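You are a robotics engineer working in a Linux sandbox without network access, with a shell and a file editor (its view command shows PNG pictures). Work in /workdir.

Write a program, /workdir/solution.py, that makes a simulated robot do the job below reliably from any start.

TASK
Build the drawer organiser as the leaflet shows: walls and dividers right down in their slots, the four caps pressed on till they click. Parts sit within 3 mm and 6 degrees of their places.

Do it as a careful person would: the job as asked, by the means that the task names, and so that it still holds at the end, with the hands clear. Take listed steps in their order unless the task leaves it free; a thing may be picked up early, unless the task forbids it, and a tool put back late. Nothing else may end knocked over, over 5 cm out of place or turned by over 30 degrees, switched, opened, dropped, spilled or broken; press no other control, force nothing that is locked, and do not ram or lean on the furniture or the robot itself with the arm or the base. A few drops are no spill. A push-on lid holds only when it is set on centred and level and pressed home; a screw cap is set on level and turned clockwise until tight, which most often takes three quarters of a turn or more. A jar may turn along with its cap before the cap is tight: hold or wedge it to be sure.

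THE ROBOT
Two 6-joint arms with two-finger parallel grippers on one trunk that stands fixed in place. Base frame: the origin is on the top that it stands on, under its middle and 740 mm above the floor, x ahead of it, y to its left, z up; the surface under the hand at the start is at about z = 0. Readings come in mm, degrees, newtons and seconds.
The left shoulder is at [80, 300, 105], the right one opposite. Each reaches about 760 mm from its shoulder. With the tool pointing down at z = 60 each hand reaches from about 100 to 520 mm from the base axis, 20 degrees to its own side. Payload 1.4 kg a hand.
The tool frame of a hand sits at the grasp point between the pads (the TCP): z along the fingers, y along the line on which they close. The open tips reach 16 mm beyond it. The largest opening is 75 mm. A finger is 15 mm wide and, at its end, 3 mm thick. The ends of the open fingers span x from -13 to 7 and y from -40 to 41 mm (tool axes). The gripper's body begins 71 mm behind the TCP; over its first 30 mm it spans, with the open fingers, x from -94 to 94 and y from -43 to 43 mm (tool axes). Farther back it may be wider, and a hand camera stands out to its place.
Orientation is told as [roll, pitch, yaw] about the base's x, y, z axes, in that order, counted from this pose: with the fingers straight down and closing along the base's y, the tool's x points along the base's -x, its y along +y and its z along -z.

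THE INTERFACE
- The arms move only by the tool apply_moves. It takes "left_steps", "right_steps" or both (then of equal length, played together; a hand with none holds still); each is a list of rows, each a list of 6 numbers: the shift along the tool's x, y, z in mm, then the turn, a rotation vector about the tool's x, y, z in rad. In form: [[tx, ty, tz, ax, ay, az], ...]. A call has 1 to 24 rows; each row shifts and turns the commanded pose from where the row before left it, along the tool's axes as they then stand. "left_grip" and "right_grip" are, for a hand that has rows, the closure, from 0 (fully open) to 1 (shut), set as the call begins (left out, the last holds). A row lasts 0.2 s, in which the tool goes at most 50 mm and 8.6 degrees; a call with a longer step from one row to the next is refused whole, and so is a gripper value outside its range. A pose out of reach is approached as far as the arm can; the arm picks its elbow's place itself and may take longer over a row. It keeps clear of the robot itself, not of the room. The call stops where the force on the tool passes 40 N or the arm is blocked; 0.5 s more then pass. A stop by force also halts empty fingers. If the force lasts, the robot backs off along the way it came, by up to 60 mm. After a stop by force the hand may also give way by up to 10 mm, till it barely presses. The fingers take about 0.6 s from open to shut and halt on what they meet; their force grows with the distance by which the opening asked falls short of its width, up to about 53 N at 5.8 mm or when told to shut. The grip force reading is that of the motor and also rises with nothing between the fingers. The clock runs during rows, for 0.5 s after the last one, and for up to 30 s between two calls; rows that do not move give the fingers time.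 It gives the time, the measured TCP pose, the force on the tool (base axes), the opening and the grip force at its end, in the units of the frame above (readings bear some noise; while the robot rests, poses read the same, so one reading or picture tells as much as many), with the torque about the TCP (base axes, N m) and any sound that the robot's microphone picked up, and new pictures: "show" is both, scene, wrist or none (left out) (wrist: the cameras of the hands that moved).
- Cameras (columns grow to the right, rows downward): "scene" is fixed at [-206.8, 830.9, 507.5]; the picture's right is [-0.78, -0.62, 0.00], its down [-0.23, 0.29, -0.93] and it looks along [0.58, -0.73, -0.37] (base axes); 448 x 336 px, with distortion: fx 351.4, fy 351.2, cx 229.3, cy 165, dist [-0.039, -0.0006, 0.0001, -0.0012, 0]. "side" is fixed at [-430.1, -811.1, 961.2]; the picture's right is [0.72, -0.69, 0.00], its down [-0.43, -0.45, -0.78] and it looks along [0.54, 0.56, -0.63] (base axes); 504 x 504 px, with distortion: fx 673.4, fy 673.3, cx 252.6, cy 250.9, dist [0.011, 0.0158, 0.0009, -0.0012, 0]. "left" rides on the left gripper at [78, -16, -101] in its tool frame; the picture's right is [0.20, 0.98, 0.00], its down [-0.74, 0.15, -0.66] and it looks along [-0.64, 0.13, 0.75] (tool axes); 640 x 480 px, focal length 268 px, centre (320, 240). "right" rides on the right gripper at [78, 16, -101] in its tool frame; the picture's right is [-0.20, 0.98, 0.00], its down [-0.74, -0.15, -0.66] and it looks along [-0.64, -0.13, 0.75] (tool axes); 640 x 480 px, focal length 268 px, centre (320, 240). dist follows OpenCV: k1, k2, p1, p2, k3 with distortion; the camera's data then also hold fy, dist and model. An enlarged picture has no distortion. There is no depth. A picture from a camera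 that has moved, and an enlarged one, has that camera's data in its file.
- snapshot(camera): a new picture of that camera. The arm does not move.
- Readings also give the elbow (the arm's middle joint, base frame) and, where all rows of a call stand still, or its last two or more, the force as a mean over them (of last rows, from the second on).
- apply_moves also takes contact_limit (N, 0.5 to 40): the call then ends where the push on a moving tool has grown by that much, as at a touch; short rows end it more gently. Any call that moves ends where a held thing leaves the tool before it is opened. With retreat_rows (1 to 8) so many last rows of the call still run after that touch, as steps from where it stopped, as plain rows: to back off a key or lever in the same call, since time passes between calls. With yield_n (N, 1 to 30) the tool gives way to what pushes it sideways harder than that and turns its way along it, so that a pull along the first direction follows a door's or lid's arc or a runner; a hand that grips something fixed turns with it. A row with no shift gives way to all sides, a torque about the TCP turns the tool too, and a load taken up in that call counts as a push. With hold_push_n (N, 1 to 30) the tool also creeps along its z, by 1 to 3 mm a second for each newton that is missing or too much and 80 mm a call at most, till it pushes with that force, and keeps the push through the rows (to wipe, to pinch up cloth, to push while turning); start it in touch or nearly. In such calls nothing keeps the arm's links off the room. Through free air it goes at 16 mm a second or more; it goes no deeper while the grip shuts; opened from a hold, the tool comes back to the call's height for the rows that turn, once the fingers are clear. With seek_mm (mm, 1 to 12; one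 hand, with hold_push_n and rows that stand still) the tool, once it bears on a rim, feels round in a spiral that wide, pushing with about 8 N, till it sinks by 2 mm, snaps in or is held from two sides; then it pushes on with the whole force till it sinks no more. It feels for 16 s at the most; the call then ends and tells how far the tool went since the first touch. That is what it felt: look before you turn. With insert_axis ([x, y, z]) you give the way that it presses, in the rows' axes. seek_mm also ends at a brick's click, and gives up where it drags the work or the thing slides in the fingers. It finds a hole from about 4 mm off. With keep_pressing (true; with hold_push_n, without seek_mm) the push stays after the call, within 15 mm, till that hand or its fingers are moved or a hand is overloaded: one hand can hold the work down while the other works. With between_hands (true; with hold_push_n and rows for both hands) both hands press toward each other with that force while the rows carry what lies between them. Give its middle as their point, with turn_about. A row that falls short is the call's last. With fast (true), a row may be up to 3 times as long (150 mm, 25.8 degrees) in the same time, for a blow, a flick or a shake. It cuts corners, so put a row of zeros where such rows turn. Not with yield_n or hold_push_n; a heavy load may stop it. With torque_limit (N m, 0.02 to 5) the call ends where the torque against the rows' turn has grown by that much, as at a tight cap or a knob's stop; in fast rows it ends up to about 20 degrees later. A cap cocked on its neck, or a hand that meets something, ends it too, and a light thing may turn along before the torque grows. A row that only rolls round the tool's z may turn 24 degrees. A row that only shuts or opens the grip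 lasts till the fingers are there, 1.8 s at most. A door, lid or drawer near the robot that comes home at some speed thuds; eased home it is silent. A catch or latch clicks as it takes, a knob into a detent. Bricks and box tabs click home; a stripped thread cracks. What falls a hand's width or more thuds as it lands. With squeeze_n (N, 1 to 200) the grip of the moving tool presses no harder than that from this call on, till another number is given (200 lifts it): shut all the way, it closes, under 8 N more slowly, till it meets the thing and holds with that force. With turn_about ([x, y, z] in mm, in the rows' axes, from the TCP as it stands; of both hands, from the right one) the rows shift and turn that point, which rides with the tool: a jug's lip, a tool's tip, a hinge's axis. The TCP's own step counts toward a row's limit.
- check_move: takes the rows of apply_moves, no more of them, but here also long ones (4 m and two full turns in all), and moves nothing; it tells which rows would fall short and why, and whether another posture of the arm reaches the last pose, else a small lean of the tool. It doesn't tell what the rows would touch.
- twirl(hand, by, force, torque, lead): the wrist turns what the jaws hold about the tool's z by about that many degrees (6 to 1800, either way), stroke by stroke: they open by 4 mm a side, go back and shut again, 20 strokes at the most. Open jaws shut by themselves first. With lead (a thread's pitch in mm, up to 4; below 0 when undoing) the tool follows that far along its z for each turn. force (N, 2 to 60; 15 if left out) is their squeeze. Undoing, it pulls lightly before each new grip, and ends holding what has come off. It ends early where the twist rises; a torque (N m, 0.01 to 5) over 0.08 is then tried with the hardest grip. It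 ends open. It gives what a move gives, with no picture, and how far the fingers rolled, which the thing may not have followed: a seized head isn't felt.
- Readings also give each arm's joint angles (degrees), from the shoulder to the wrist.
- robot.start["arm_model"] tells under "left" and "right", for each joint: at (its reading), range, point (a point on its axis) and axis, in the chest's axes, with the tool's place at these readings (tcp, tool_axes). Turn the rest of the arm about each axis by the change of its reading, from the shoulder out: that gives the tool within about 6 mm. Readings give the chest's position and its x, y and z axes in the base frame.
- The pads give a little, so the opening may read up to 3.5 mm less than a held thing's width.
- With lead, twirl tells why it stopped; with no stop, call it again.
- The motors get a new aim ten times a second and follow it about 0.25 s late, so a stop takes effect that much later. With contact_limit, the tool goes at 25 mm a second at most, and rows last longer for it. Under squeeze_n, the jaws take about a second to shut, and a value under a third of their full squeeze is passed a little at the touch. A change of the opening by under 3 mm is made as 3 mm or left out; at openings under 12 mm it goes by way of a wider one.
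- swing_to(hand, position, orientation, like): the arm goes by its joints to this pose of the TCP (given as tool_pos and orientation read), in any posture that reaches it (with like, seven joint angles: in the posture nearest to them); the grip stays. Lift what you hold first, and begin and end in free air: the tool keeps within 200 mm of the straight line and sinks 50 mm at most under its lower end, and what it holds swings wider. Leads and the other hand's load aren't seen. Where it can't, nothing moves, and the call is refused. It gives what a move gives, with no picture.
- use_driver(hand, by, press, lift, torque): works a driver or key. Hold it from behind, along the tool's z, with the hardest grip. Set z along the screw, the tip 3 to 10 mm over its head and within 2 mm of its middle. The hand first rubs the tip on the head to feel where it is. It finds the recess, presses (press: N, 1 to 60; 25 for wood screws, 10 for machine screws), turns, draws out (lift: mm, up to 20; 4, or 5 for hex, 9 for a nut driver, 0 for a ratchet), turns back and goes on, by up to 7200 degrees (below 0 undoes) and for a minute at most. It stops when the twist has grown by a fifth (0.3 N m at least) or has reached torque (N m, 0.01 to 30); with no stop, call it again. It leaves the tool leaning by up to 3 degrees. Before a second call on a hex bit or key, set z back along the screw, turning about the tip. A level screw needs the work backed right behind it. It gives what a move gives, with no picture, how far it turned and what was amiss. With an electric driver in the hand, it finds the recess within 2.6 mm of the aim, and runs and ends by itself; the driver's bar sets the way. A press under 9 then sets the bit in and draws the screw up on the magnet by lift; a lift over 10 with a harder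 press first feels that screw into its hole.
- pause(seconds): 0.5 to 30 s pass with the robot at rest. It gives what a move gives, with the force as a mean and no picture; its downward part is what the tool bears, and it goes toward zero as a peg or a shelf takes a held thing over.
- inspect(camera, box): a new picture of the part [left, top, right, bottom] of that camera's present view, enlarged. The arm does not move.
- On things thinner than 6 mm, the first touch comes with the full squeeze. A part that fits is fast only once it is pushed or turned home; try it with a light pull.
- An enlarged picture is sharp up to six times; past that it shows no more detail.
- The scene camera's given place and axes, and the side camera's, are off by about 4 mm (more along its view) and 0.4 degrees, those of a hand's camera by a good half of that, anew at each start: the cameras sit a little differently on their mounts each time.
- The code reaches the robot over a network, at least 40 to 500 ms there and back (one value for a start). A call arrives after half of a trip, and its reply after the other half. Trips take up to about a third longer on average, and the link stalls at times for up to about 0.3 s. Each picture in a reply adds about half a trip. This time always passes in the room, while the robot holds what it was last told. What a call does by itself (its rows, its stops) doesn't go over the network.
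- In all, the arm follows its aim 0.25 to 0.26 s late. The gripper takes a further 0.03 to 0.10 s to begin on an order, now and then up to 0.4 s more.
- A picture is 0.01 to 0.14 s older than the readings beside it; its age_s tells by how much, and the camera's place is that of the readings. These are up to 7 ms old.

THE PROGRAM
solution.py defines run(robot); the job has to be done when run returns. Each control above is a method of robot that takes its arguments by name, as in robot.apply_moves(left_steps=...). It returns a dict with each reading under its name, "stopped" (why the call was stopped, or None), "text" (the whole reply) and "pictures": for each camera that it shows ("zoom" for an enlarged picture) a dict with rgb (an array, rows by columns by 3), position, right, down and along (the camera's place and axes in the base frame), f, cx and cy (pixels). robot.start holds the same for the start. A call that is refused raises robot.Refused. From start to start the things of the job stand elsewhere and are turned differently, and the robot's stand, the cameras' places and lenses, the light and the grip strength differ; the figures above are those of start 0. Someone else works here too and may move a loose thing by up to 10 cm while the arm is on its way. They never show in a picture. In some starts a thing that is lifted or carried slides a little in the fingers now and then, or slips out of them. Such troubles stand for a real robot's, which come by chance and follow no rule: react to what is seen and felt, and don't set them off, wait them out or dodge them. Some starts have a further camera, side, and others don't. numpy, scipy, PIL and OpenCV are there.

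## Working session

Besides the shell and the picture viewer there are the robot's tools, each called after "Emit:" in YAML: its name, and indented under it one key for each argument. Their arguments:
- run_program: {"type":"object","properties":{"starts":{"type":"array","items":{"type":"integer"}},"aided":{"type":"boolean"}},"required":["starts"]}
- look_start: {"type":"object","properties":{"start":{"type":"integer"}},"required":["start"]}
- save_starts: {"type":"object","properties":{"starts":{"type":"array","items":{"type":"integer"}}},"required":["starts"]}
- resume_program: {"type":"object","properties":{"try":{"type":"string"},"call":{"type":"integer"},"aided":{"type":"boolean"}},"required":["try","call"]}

Start 0 reads:
time: 0.0
left_tool_pos: [399.4, 296.3, 103.6]
left_orientation: [-0.3, 0.7, 0.1]
left_force: [-0.2, -0.6, 0.0]
left_moment: [0.0, -0.01, 0.07]
left_grip_width: 75.0
left_gripper_force: 0.1
left_joint angles: [0.4, 25.6, 0.0, 78.1, 77.0, 89.7, 0.5]
left_elbow: [194.1, 299.1, 342.9]
right_tool_pos: [400.4, -296.4, 115.7]
right_orientation: [0.4, 1.4, 0.0]
right_force: [-0.6, 0.2, -0.3]
right_moment: [-0.03, 0.0, 0.02]
right_grip_width: 75.0
right_gripper_force: 0.0
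right_joint angles: [0.4, 26.7, 0.0, 73.9, 80.8, 89.6, 0.4]
right_elbow: [198.0, -299.1, 341.0]
chest position: [0.0, -0.1, 104.9]
chest axes: [[1.0, 0.0, 0.0], [0.0, 1.0, 0.0], [0.0, 0.0, 1.0]]
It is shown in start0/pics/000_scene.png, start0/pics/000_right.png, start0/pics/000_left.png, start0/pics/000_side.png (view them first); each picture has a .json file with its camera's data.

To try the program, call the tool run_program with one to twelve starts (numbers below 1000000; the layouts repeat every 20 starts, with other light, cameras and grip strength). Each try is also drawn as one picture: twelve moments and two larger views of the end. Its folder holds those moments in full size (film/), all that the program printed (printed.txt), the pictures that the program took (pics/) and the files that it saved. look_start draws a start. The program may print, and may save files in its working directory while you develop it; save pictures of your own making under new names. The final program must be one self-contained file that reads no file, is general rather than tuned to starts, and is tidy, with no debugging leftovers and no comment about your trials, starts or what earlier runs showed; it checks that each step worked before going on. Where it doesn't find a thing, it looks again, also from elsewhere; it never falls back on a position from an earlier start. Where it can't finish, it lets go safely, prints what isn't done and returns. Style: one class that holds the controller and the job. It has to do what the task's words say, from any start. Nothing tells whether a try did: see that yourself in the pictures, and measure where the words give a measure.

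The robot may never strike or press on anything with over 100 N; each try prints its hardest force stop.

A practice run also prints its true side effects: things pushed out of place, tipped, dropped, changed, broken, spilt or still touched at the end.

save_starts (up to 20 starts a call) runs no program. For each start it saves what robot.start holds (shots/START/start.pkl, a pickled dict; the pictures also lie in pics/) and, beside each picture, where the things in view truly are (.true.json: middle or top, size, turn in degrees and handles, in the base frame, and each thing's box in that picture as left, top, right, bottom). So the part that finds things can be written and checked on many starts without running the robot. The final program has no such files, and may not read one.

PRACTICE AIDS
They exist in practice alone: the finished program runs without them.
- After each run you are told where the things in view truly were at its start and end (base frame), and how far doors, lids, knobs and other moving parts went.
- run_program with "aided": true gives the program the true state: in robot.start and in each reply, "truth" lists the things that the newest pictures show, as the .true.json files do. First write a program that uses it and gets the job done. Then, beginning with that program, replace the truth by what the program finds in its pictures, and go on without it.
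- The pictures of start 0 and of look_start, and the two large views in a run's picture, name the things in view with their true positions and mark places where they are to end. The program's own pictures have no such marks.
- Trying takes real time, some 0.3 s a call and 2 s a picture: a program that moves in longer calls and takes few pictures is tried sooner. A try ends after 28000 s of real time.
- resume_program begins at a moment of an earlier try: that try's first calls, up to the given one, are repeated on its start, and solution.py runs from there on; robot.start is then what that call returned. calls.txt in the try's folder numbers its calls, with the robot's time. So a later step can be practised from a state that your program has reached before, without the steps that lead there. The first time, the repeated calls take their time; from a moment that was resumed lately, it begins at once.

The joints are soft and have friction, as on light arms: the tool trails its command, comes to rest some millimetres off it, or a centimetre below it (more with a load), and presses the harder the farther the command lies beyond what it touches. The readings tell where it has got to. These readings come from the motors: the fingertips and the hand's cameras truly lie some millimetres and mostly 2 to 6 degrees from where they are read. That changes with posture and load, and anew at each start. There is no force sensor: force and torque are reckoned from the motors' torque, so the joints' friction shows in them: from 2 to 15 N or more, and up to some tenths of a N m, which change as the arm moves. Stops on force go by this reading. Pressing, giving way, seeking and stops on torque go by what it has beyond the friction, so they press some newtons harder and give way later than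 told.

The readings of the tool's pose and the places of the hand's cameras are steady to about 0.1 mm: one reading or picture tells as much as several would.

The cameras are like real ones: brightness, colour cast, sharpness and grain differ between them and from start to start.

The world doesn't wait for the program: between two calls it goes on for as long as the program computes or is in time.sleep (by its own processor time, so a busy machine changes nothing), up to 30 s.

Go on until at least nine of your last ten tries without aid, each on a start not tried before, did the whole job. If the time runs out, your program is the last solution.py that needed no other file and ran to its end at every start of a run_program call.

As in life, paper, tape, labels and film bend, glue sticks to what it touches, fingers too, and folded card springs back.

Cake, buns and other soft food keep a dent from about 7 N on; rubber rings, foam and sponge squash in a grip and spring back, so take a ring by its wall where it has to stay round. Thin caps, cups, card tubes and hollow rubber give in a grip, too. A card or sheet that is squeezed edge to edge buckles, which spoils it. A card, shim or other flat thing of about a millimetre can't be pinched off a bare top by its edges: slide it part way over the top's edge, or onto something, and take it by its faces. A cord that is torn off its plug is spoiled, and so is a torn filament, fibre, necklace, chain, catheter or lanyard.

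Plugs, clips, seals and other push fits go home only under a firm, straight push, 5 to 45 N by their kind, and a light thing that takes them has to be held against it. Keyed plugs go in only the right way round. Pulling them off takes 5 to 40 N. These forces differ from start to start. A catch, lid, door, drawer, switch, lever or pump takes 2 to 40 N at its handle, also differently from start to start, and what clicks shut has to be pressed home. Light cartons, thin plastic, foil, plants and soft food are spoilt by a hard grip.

```bash
cd /workdir; ls -laR . | head -60; cat start0/pics/*.json; nproc; free -g; python3 -c "import sys,cv2,numpy,scipy;print(sys.version,cv2.__version__,numpy.__version__,scipy.__version__)"
```

```text
.:
total 16
drwxr-xr-x  4 agent agent 4096 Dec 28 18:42 .
drwxr-xr-x 22 root  root  4096 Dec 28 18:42 ..
drwxr-xr-x  2 agent agent 4096 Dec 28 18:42 pics
drwxr-xr-x  3 agent agent 4096 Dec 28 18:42 start0

./pics:
total 8
drwxr-xr-x 2 agent agent 4096 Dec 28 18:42 .
drwxr-xr-x 4 agent agent 4096 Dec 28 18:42 ..

./start0:
total 12
drwxr-xr-x 3 agent agent 4096 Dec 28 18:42 .
drwxr-xr-x 4 agent agent 4096 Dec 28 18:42 ..
drwxr-xr-x 2 agent agent 4096 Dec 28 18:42 pics

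./start0/pics:
total 1400
drwxr-xr-x 2 agent agent   4096 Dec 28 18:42 .
drwxr-xr-x 3 agent agent   4096 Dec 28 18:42 ..
-rw-r--r-- 1 agent agent    196 Jan  1  1970 000_left.json
-rw-r--r-- 1 agent agent 407348 Jan  1  1970 000_left.png
-rw-r--r-- 1 agent agent    197 Jan  1  1970 000_right.json
-rw-r--r-- 1 agent agent 360148 Jan  1  1970 000_right.png
-rw-r--r-- 1 agent agent    276 Jan  1  1970 000_scene.json
-rw-r--r-- 1 agent agent 260912 Jan  1  1970 000_scene.png
-rw-r--r-- 1 agent agent    274 Jan  1  1970 000_side.json
-rw-r--r-- 1 agent agent 376286 Jan  1  1970 000_side.png
{"position": [322.1, 280.2, 205.1], "right": [-0.2045, 0.9789, -0.0014], "down": [0.7466, 0.1569, 0.6465], "along": [0.6331, 0.1311, -0.7629], "f": 268.0, "cx": 320.0, "cy": 240.0, "age_s": 0.042}{"position": [325.1, -280.9, 218.8], "right": [0.2023, 0.9793, 0.0016], "down": [0.7551, -0.1569, 0.6366], "along": [0.6237, -0.1276, -0.7712], "f": 268.0, "cx": 320.0, "cy": 240.0, "age_s": 0.028}{"position": [-206.8, 830.9, 507.5], "right": [-0.7818, -0.6235, 0.0], "down": [-0.2277, 0.2855, -0.9309], "along": [0.5805, -0.7278, -0.3652], "f": 351.4, "cx": 229.3, "cy": 165.0, "fy": 351.2, "dist": [-0.039, -0.0006, 0.0001, -0.0012, 0], "model": "radial", "age_s": 0.086}{"position": [-430.1, -811.1, 961.2], "right": [0.7218, -0.6921, 0.0], "down": [-0.4341, -0.4527, -0.7788], "along": [0.5391, 0.5621, -0.6272], "f": 673.4, "cx": 252.6, "cy": 250.9, "fy": 673.3, "dist": [0.011, 0.0158, 0.0009, -0.0012, 0], "model": "radial", "age_s": 0.071}2
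               total        used        free      shared  buff/cache   available
Mem:               3           0           3           0           0           3
Swap:              0           0           0
3.13.15 (main, Aug  5 2026, 12:25:43) [GCC 15.3.0] 4.12.0 2.3.5 1.16.1
```

View /workdir/start0/pics/000_scene.png

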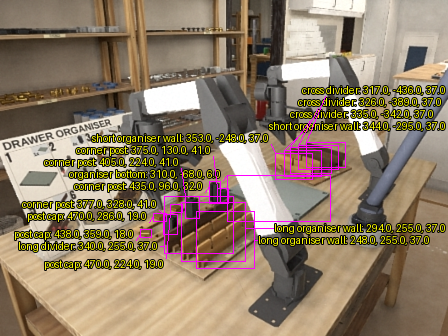

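View /workdir/start0/pics/000_right.png

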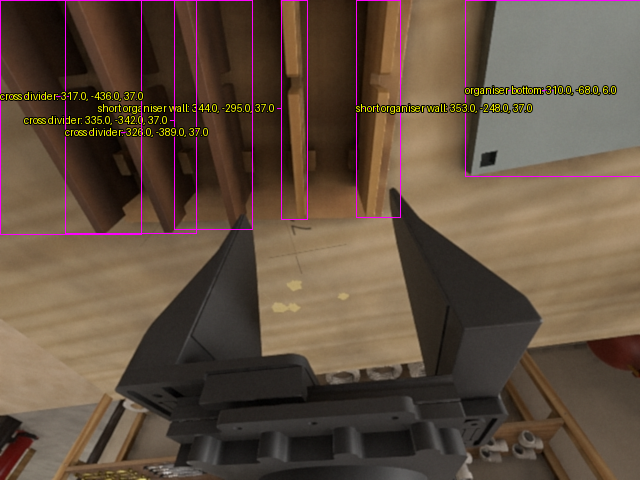

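View /workdir/start0/pics/000_left.png

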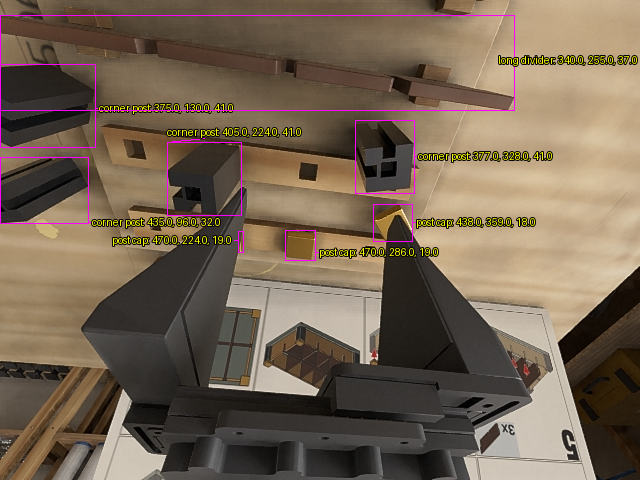

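View /workdir/start0/pics/000_side.png

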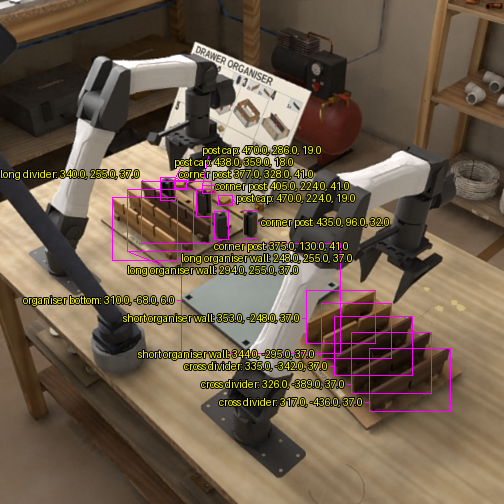

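Emit:
save_starts:
  starts: [0,1,2,3,4,5,6,7,8,9,10,11,12,13,14,15,16,17,18,19]

```text
shots/0: start.pkl, pics/000_scene.true.json, pics/000_right.true.json, pics/000_left.true.json, pics/000_side.true.json
shots/1: start.pkl, pics/000_scene.true.json, pics/000_right.true.json, pics/000_left.true.json, pics/000_side.true.json
shots/2: start.pkl, pics/000_scene.true.json, pics/000_right.true.json, pics/000_left.true.json, pics/000_side.true.json
shots/3: start.pkl, pics/000_scene.true.json, pics/000_right.true.json, pics/000_left.true.json, pics/000_side.true.json
shots/4: start.pkl, pics/000_scene.true.json, pics/000_right.true.json, pics/000_left.true.json, pics/000_side.true.json
shots/5: start.pkl, pics/000_scene.true.json, pics/000_right.true.json, pics/000_left.true.json, pics/000_side.true.json
shots/6: start.pkl, pics/000_scene.true.json, pics/000_right.true.json, pics/000_left.true.json, pics/000_side.true.json
shots/7: start.pkl, pics/000_scene.true.json, pics/000_right.true.json, pics/000_left.true.json, pics/000_side.true.json
shots/8: start.pkl, pics/000_scene.true.json, pics/000_right.true.json, pics/000_left.true.json, pics/000_side.true.json
shots/9: start.pkl, pics/000_scene.true.json, pics/000_right.true.json, pics/000_left.true.json, pics/000_side.true.json
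shots/10: start.pkl, pics/000_scene.true.json, pics/000_right.true.json, pics/000_left.true.json, pics/000_side.true.json
shots/11: start.pkl, pics/000_scene.true.json, pics/000_right.true.json, pics/000_left.true.json, pics/000_side.true.json
shots/12: start.pkl, pics/000_scene.true.json, pics/000_right.true.json, pics/000_left.true.json, pics/000_side.true.json
shots/13: start.pkl, pics/000_scene.true.json, pics/000_right.true.json, pics/000_left.true.json, pics/000_side.true.json
shots/14: start.pkl, pics/000_scene.true.json, pics/000_right.true.json, pics/000_left.true.json, pics/000_side.true.json
shots/15: start.pkl, pics/000_scene.true.json, pics/000_right.true.json, pics/000_left.true.json, pics/000_side.true.json
shots/16: start.pkl, pics/000_scene.true.json, pics/000_right.true.json, pics/000_left.true.json, pics/000_side.true.json
shots/17: start.pkl, pics/000_scene.true.json, pics/000_right.true.json, pics/000_left.true.json, pics/000_side.true.json
shots/18: start.pkl, pics/000_scene.true.json, pics/000_right.true.json, pics/000_left.true.json, pics/000_side.true.json
shots/19: start.pkl, pics/000_scene.true.json, pics/000_right.true.json, pics/000_left.true.json, pics/000_side.true.json
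```

```bash
cd /workdir; ls -la shots/0 shots/0/pics; for f in shots/0/pics/*.true.json; do echo $f; cat $f; echo; done; python3 -c "
import pickle,pprint
s=pickle.load(open('shots/0/start.pkl','rb'))
for k,v in s.items():
    if k=='pictures':
        for c,p in v.items(): print(c,{a:(b.shape if a=='rgb' else b) for a,b in p.items()})
    else: print(k, v)
"
```

```text
shots/0:
total 3004
drwxr-xr-x  3 agent agent    4096 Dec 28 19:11 .
drwxr-xr-x 22 agent agent    4096 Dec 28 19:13 ..
drwxr-xr-x  2 agent agent    4096 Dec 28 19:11 pics
-rw-r--r--  1 agent agent 3062035 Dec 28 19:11 start.pkl

shots/0/pics:
total 1404
drwxr-xr-x 2 agent agent   4096 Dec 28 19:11 .
drwxr-xr-x 3 agent agent   4096 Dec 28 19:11 ..
-rw-r--r-- 1 agent agent    196 Jan  1  1970 000_left.json
-rw-r--r-- 1 agent agent 412068 Jan  1  1970 000_left.png
-rw-r--r-- 1 agent agent   2485 Jan  1  1970 000_left.true.json
-rw-r--r-- 1 agent agent    197 Jan  1  1970 000_right.json
-rw-r--r-- 1 agent agent 371930 Jan  1  1970 000_right.png
-rw-r--r-- 1 agent agent   2422 Jan  1  1970 000_right.true.json
-rw-r--r-- 1 agent agent    276 Jan  1  1970 000_scene.json
-rw-r--r-- 1 agent agent 245536 Jan  1  1970 000_scene.png
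-rw-r--r-- 1 agent agent   2727 Jan  1  1970 000_scene.true.json
-rw-r--r-- 1 agent agent    274 Jan  1  1970 000_side.json
-rw-r--r-- 1 agent agent 360695 Jan  1  1970 000_side.png
-rw-r--r-- 1 agent agent   2727 Jan  1  1970 000_side.true.json
shots/0/pics/000_left.true.json
{"time_s": 0.0, "things": [{"name": "organiser bottom", "centre": [310.0, -68.0, 6.0], "size": [270.0, 200.0, 12.0], "yaw": -1.0, "tilt": 0, "foot_top_z": [0.0, 12.0]}, {"name": "corner post", "centre": [377.0, 328.0, 41.0], "size": [24.0, 24.0, 64.0], "yaw": -166.0, "tilt": 0, "foot_top_z": [9.0, 73.0], "box": [355, 120, 414, 193]}, {"name": "corner post", "centre": [435.0, 96.0, 32.0], "size": [24.0, 24.0, 64.0], "yaw": 102.0, "tilt": 0, "foot_top_z": [0.0, 64.0], "box": [0, 157, 88, 223]}, {"name": "corner post", "centre": [405.0, 224.0, 41.0], "size": [24.0, 24.0, 64.0], "yaw": -90.0, "tilt": 0, "foot_top_z": [10.0, 73.0], "box": [167, 142, 241, 215]}, {"name": "corner post", "centre": [375.0, 130.0, 41.0], "size": [24.0, 24.0, 64.0], "yaw": -27.0, "tilt": 0, "foot_top_z": [9.0, 73.0], "box": [0, 64, 95, 147]}, {"name": "long organiser wall", "centre": [248.0, 255.0, 37.0], "size": [233.0, 6.0, 55.0], "yaw": -90.0, "tilt": 0, "foot_top_z": [9.0, 64.0]}, {"name": "short organiser wall", "centre": [353.0, -248.0, 37.0], "size": [163.0, 6.0, 55.0], "yaw": -11.0, "tilt": 0, "foot_top_z": [9.0, 64.0]}, {"name": "long organiser wall", "centre": [294.0, 255.0, 37.0], "size": [233.0, 6.0, 55.0], "yaw": -90.0, "tilt": 0, "foot_top_z": [9.0, 64.0]}, {"name": "short organiser wall", "centre": [344.0, -295.0, 37.0], "size": [163.0, 6.0, 55.0], "yaw": -11.0, "tilt": 0, "foot_top_z": [9.0, 64.0]}, {"name": "long divider", "centre": [340.0, 255.0, 37.0], "size": [252.0, 6.0, 55.0], "yaw": -90.0, "tilt": 0, "foot_top_z":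 [9.0, 64.0], "box": [0, 15, 514, 110]}, {"name": "cross divider", "centre": [335.0, -342.0, 37.0], "size": [182.0, 6.0, 55.0], "yaw": -11.0, "tilt": 0, "foot_top_z": [9.0, 64.0]}, {"name": "cross divider", "centre": [326.0, -389.0, 37.0], "size": [182.0, 6.0, 55.0], "yaw": -11.0, "tilt": 0, "foot_top_z": [9.0, 64.0]}, {"name": "cross divider", "centre": [317.0, -436.0, 37.0], "size": [182.0, 6.0, 55.0], "yaw": -11.0, "tilt": 0, "foot_top_z": [9.0, 64.0]}, {"name": "post cap", "centre": [438.0, 359.0, 18.0], "size": [24.0, 24.0, 17.0], "yaw": 39.0, "tilt": 0, "foot_top_z": [9.0, 26.0], "box": [373, 204, 412, 241]}, {"name": "post cap", "centre": [470.0, 286.0, 19.0], "size": [24.0, 24.0, 17.0], "yaw": -90.0, "tilt": 0, "foot_top_z": [10.0, 27.0], "box": [285, 230, 315, 260]}, {"name": "post cap", "centre": [470.0, 224.0, 19.0], "size": [24.0, 24.0, 17.0], "yaw": -90.0, "tilt": 0, "foot_top_z": [10.0, 27.0], "box": [238, 231, 243, 252]}]}
shots/0/pics/000_right.true.json
{"time_s": 0.0, "things": [{"name": "organiser bottom", "centre": [310.0, -68.0, 6.0], "size": [270.0, 200.0, 12.0], "yaw": -1.0, "tilt": 0, "foot_top_z": [0.0, 12.0], "box": [465, 0, 640, 176]}, {"name": "corner post", "centre": [377.0, 328.0, 41.0], "size": [24.0, 24.0, 64.0], "yaw": -166.0, "tilt": 0, "foot_top_z": [9.0, 73.0]}, {"name": "corner post", "centre": [435.0, 96.0, 32.0], "size": [24.0, 24.0, 64.0], "yaw": 102.0, "tilt": 0, "foot_top_z": [0.0, 64.0]}, {"name": "corner post", "centre": [405.0, 224.0, 41.0], "size": [24.0, 24.0, 64.0], "yaw": -90.0, "tilt": 0, "foot_top_z": [10.0, 73.0]}, {"name": "corner post", "centre": [375.0, 130.0, 41.0], "size": [24.0, 24.0, 64.0], "yaw": -27.0, "tilt": 0, "foot_top_z": [9.0, 73.0]}, {"name": "long organiser wall", "centre": [248.0, 255.0, 37.0], "size":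 [233.0, 6.0, 55.0], "yaw": -90.0, "tilt": 0, "foot_top_z": [9.0, 64.0]}, {"name": "short organiser wall", "centre": [353.0, -248.0, 37.0], "size": [163.0, 6.0, 55.0], "yaw": -11.0, "tilt": 0, "foot_top_z": [9.0, 64.0], "box": [356, 0, 400, 217]}, {"name": "long organiser wall", "centre": [294.0, 255.0, 37.0], "size": [233.0, 6.0, 55.0], "yaw": -90.0, "tilt": 0, "foot_top_z": [9.0, 64.0]}, {"name": "short organiser wall", "centre": [344.0, -295.0, 37.0], "size": [163.0, 6.0, 55.0], "yaw": -11.0, "tilt": 0, "foot_top_z": [9.0, 64.0], "box": [281, 0, 307, 219]}, {"name": "long divider", "centre": [340.0, 255.0, 37.0], "size": [252.0, 6.0, 55.0], "yaw": -90.0, "tilt": 0, "foot_top_z": [9.0, 64.0]}, {"name": "cross divider", "centre": [335.0, -342.0, 37.0], "size": [182.0, 6.0, 55.0], "yaw": -11.0, "tilt": 0, "foot_top_z": [9.0, 64.0], "box": [174, 0, 252, 229]}, {"name": "cross divider", "centre": [326.0, -389.0, 37.0], "size": [182.0, 6.0, 55.0], "yaw": -11.0, "tilt": 0, "foot_top_z": [9.0, 64.0], "box": [65, 0, 196, 233]}, {"name": "cross divider", "centre": [317.0, -436.0, 37.0], "size": [182.0, 6.0, 55.0], "yaw": -11.0, "tilt": 0, "foot_top_z": [9.0, 64.0], "box": [0, 0, 141, 234]}, {"name": "post cap", "centre": [438.0, 359.0, 18.0], "size": [24.0, 24.0, 17.0], "yaw": 39.0, "tilt": 0, "foot_top_z": [9.0, 26.0]}, {"name": "post cap", "centre": [470.0, 286.0, 19.0], "size": [24.0, 24.0, 17.0], "yaw": -90.0, "tilt": 0, "foot_top_z": [10.0, 27.0]}, {"name": "post cap", "centre": [470.0, 224.0, 19.0], "size": [24.0, 24.0, 17.0], "yaw": -90.0, "tilt": 0, "foot_top_z": [10.0, 27.0]}]}
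shots/0/pics/000_scene.true.json
{"time_s": 0.0, "things": [{"name": "organiser bottom", "centre": [310.0, -68.0, 6.0], "size": [270.0, 200.0, 12.0], "yaw": -1.0, "tilt": 0, "foot_top_z": [0.0, 12.0], "box": [227, 175, 330, 221]}, {"name": "corner post", "centre": [377.0, 328.0, 41.0], "size": [24.0, 24.0, 64.0], "yaw": -166.0, "tilt": 0, "foot_top_z": [9.0, 73.0], "box": [163, 214, 177, 234]}, {"name": "corner post", "centre": [435.0, 96.0, 32.0], "size": [24.0, 24.0, 64.0], "yaw": 102.0, "tilt": 0, "foot_top_z": [0.0, 64.0], "box": [209, 181, 220, 203]}, {"name": "corner post", "centre": [405.0, 224.0, 41.0], "size": [24.0, 24.0, 64.0], "yaw": -90.0, "tilt": 0, "foot_top_z": [10.0, 73.0], "box": [185, 196, 199, 218]}, {"name": "corner post", "centre": [375.0, 130.0, 41.0], "size": [24.0, 24.0, 64.0], "yaw": -27.0, "tilt": 0, "foot_top_z": [9.0, 73.0], "box": [217, 188, 228, 203]}, {"name": "long organiser wall", "centre": [248.0, 255.0, 37.0], "size": [233.0, 6.0, 55.0], "yaw": -90.0, "tilt": 0, "foot_top_z": [9.0, 64.0], "box": [196, 211, 254, 268]}, {"name": "short organiser wall", "centre": [353.0, -248.0, 37.0], "size": [163.0, 6.0, 55.0], "yaw": -11.0, "tilt": 0, "foot_top_z": [9.0, 64.0], "box": [275, 153, 312, 179]}, {"name": "long organiser wall", "centre": [294.0, 255.0, 37.0], "size": [233.0, 6.0, 55.0], "yaw": -90.0, "tilt": 0, "foot_top_z": [9.0, 64.0], "box": [181, 202, 245, 261]}, {"name": "short organiser wall", "centre": [344.0, -295.0, 37.0], "size": [163.0, 6.0, 55.0], "yaw": -11.0, "tilt": 0, "foot_top_z": [9.0, 64.0], "box": [284, 150, 321, 176]}, {"name": "long divider", "centre": [340.0, 255.0, 37.0], "size": [252.0, 6.0, 55.0], "yaw": -90.0, "tilt": 0, "foot_top_z": [9.0, 64.0], "box": [164, 196, 233, 253]}, {"name": "cross divider", "centre": [335.0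, -342.0, 37.0], "size": [182.0, 6.0, 55.0], "yaw": -11.0, "tilt": 0, "foot_top_z": [9.0, 64.0], "box": [290, 147, 331, 173]}, {"name": "cross divider", "centre": [326.0, -389.0, 37.0], "size": [182.0, 6.0, 55.0], "yaw": -11.0, "tilt": 0, "foot_top_z": [9.0, 64.0], "box": [298, 145, 338, 169]}, {"name": "cross divider", "centre": [317.0, -436.0, 37.0], "size": [182.0, 6.0, 55.0], "yaw": -11.0, "tilt": 0, "foot_top_z": [9.0, 64.0], "box": [306, 142, 345, 167]}, {"name": "post cap", "centre": [438.0, 359.0, 18.0], "size": [24.0, 24.0, 17.0], "yaw": 39.0, "tilt": 0, "foot_top_z": [9.0, 26.0], "box": [140, 229, 151, 237]}, {"name": "post cap", "centre": [470.0, 286.0, 19.0], "size": [24.0, 24.0, 17.0], "yaw": -90.0, "tilt": 0, "foot_top_z": [10.0, 27.0], "box": [153, 213, 166, 221]}, {"name": "post cap", "centre": [470.0, 224.0, 19.0], "size": [24.0, 24.0, 17.0], "yaw": -90.0, "tilt": 0, "foot_top_z": [10.0, 27.0], "box": [170, 204, 182, 212]}]}
shots/0/pics/000_side.true.json
{"time_s": 0.0, "things": [{"name": "organiser bottom", "centre": [310.0, -68.0, 6.0], "size": [270.0, 200.0, 12.0], "yaw": -1.0, "tilt": 0, "foot_top_z": [0.0, 12.0], "box": [181, 243, 340, 353]}, {"name": "corner post", "centre": [377.0, 328.0, 41.0], "size": [24.0, 24.0, 64.0], "yaw": -166.0, "tilt": 0, "foot_top_z": [9.0, 73.0], "box": [160, 177, 175, 200]}, {"name": "corner post", "centre": [435.0, 96.0, 32.0], "size": [24.0, 24.0, 64.0], "yaw": 102.0, "tilt": 0, "foot_top_z": [0.0, 64.0], "box": [243, 210, 257, 238]}, {"name": "corner post", "centre": [405.0, 224.0, 41.0], "size": [24.0, 24.0, 64.0], "yaw": -90.0, "tilt": 0, "foot_top_z": [10.0, 73.0], "box": [196, 189, 211, 216]}, {"name": "corner post", "centre": [375.0, 130.0, 41.0], "size": [24.0, 24.0, 64.0], "yaw": -27.0, "tilt": 0, "foot_top_z":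 [9.0, 73.0], "box": [214, 211, 228, 239]}, {"name": "long organiser wall", "centre": [248.0, 255.0, 37.0], "size": [233.0, 6.0, 55.0], "yaw": -90.0, "tilt": 0, "foot_top_z": [9.0, 64.0], "box": [112, 197, 177, 260]}, {"name": "short organiser wall", "centre": [353.0, -248.0, 37.0], "size": [163.0, 6.0, 55.0], "yaw": -11.0, "tilt": 0, "foot_top_z": [9.0, 64.0], "box": [306, 290, 375, 343]}, {"name": "long organiser wall", "centre": [294.0, 255.0, 37.0], "size": [233.0, 6.0, 55.0], "yaw": -90.0, "tilt": 0, "foot_top_z": [9.0, 64.0], "box": [127, 189, 193, 251]}, {"name": "short organiser wall", "centre": [344.0, -295.0, 37.0], "size": [163.0, 6.0, 55.0], "yaw": -11.0, "tilt": 0, "foot_top_z": [9.0, 64.0], "box": [321, 303, 391, 358]}, {"name": "long divider", "centre": [340.0, 255.0, 37.0], "size": [252.0, 6.0, 55.0], "yaw": -90.0, "tilt": 0, "foot_top_z": [9.0, 64.0], "box": [141, 181, 211, 243]}, {"name": "cross divider", "centre": [335.0, -342.0, 37.0], "size": [182.0, 6.0, 55.0], "yaw": -11.0, "tilt": 0, "foot_top_z": [9.0, 64.0], "box": [334, 316, 412, 375]}, {"name": "cross divider", "centre": [326.0, -389.0, 37.0], "size": [182.0, 6.0, 55.0], "yaw": -11.0, "tilt": 0, "foot_top_z": [9.0, 64.0], "box": [351, 332, 431, 393]}, {"name": "cross divider", "centre": [317.0, -436.0, 37.0], "size": [182.0, 6.0, 55.0], "yaw": -11.0, "tilt": 0, "foot_top_z": [9.0, 64.0], "box": [369, 348, 450, 411]}, {"name": "post cap", "centre": [438.0, 359.0, 18.0], "size": [24.0, 24.0, 17.0], "yaw": 39.0, "tilt": 0, "foot_top_z": [9.0, 26.0], "box": [174, 180, 186, 188]}, {"name": "post cap", "centre": [470.0, 286.0, 19.0], "size": [24.0, 24.0, 17.0], "yaw": -90.0, "tilt": 0, "foot_top_z": [10.0, 27.0], "box": [202, 185, 215, 193]}, {"name": "post cap", "centre": [470.0, 224.0, 19.0], "size":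 [24.0, 24.0, 17.0], "yaw": -90.0, "tilt": 0, "foot_top_z": [10.0, 27.0], "box": [218, 195, 232, 205]}]}
stopped None
text time: 0.0
left_tool_pos: [399.4, 296.3, 103.6]
left_orientation: [-0.3, 0.7, 0.1]
left_force: [-0.2, -0.6, 0.0]
left_moment: [0.0, -0.01, 0.07]
left_grip_width: 75.0
left_gripper_force: 0.1
left_joint angles: [0.4, 25.6, 0.0, 78.1, 77.0, 89.7, 0.5]
left_elbow: [194.1, 299.1, 342.9]
right_tool_pos: [400.4, -296.4, 115.7]
right_orientation: [0.4, 1.4, 0.0]
right_force: [-0.6, 0.2, -0.3]
right_moment: [-0.03, 0.0, 0.02]
right_grip_width: 75.0
right_gripper_force: 0.0
right_joint angles: [0.4, 26.7, 0.0, 73.9, 80.8, 89.6, 0.4]
right_elbow: [198.0, -299.1, 341.0]
chest position: [0.0, -0.1, 104.9]
chest axes: [[1.0, 0.0, 0.0], [0.0, 1.0, 0.0], [0.0, 0.0, 1.0]]
time 0.0
left_tool_pos [399.4, 296.3, 103.6]
left_orientation [-0.3, 0.7, 0.1]
left_force [-0.2, -0.6, 0.0]
left_moment [0.0, -0.01, 0.07]
left_grip_width 75.0
left_gripper_force 0.1
left_joint angles [0.4, 25.6, 0.0, 78.1, 77.0, 89.7, 0.5]
left_elbow [194.1, 299.1, 342.9]
right_tool_pos [400.4, -296.4, 115.7]
right_orientation [0.4, 1.4, 0.0]
right_force [-0.6, 0.2, -0.3]
right_moment [-0.03, 0.0, 0.02]
right_grip_width 75.0
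right_gripper_force 0.0
right_joint angles [0.4, 26.7, 0.0, 73.9, 80.8, 89.6, 0.4]
right_elbow [198.0, -299.1, 341.0]
chest position [0.0, -0.1, 104.9]
chest axes [[1.0, 0.0, 0.0], [0.0, 1.0, 0.0], [0.0, 0.0, 1.0]]
scene {'position': array([-206.8,  830.9,  507.5]), 'right': array([-0.7818, -0.6235,  0.    ]), 'down': array([-0.2277,  0.2855, -0.9309]), 'along': array([ 0.5805, -0.7278, -0.3652]), 'f': 351.4, 'cx': 229.3, 'cy': 165.0, 'fy': 351.2, 'dist': array([-0.039 , -0.0006,  0.0001, -0.0012,  0.    ]), 'model': 'radial', 'age_s': 0.086, 'rgb': (336, 448, 3)}
right {'position': array([ 325.1, -280.9,  218.8]), 'right': array([0.2023, 0.9793, 0.0016]), 'down': array([ 0.7551, -0.1569,  0.6366]), 'along': array([ 0.6237, -0.1276, -0.7712]), 'f': 268.0, 'cx': 320.0, 'cy': 240.0, 'age_s': 0.028, 'rgb': (480, 640, 3)}
left {'position': array([322.1, 280.2, 205.1]), 'right': array([-0.2045,  0.9789, -0.0014]), 'down': array([0.7466, 0.1569, 0.6465]), 'along': array([ 0.6331,  0.1311, -0.7629]), 'f': 268.0, 'cx': 320.0, 'cy': 240.0, 'age_s': 0.042, 'rgb': (480, 640, 3)}
side {'position': array([-430.1, -811.1,  961.2]), 'right': array([ 0.7218, -0.6921,  0.    ]), 'down': array([-0.4341, -0.4527, -0.7788]), 'along': array([ 0.5391,  0.5621, -0.6272]), 'f': 673.4, 'cx': 252.6, 'cy': 250.9, 'fy': 673.3, 'dist': array([ 0.011 ,  0.0158,  0.0009, -0.0012,  0.    ]), 'model': 'radial', 'age_s': 0.071, 'rgb': (504, 504, 3)}
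arm_model {'left': {'at': [0.42, 25.57, 0.0, 78.1, 77.01, 89.74, 0.47], 'range': [[-148.0, 173.0], [-88.0, 118.0], [0.0, 0.0], [2.0, 175.0], [-88.0, 88.0], [2.0, 178.0], [-118.0, 118.0]], 'point': [[60.0, 300.0, -40.9], [80.0, 299.8, 0.0], [80.0, 299.8, 0.0], [193.9, 299.0, 238.2], [446.2, 297.2, 238.6], [484.8, 296.9, 164.1], [444.9, 297.0, 129.3]], 'axis': [[0.0, 0.0, -1.0], [0.0073, 1.0, 0.0], [0.0, 0.0, 0.0], [0.0073, 1.0, 0.0], [0.0073, 1.0, 0.0], [0.9999, -0.0073, -0.0119], [0.0119, 0.0045, 0.9999]], 'slides': [False, False, False, False, False, False, False], 'tcp': [399.3, 296.4, -1.2], 'tool_axes': [[-0.9999, -0.0009, 0.0119], [-0.001, 1.0, -0.0045], [-0.0119, -0.0045, -0.9999]]}, 'right': {'at': [0.39, 26.66, 0.0, 73.93, 80.81, 89.6, 0.38], 'range': [[-148.0, 173.0], [-88.0, 118.0], [0.0, 0.0], [2.0, 175.0], [-88.0, 88.0], [2.0, 178.0], [-118.0, 118.0]], 'point': [[60.0, -300.0, -40.9], [80.0, -299.8, 0.0], [80.0, -299.8, 0.0], [198.5, -299.0, 236.0], [450.3, -297.3, 249.9], [488.0, -297.1, 175.0], [447.6, -297.1, 140.7]], 'axis': [[0.0, 0.0, 1.0], [-0.0067, 1.0, 0.0], [0.0, 0.0, 0.0], [-0.0067, 1.0, 0.0], [-0.0067, 1.0, 0.0], [-0.9997, -0.0067, 0.0244], [-0.0245, 0.0068, -0.9997]], 'slides': [False, False, False, False, False, False, False], 'tcp': [400.4, -296.3, 10.8], 'tool_axes': [[-0.9997, -0.0002, 0.0245], [0.0, 1.0, 0.0068], [-0.0245, 0.0068, -0.9997]]}}
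```

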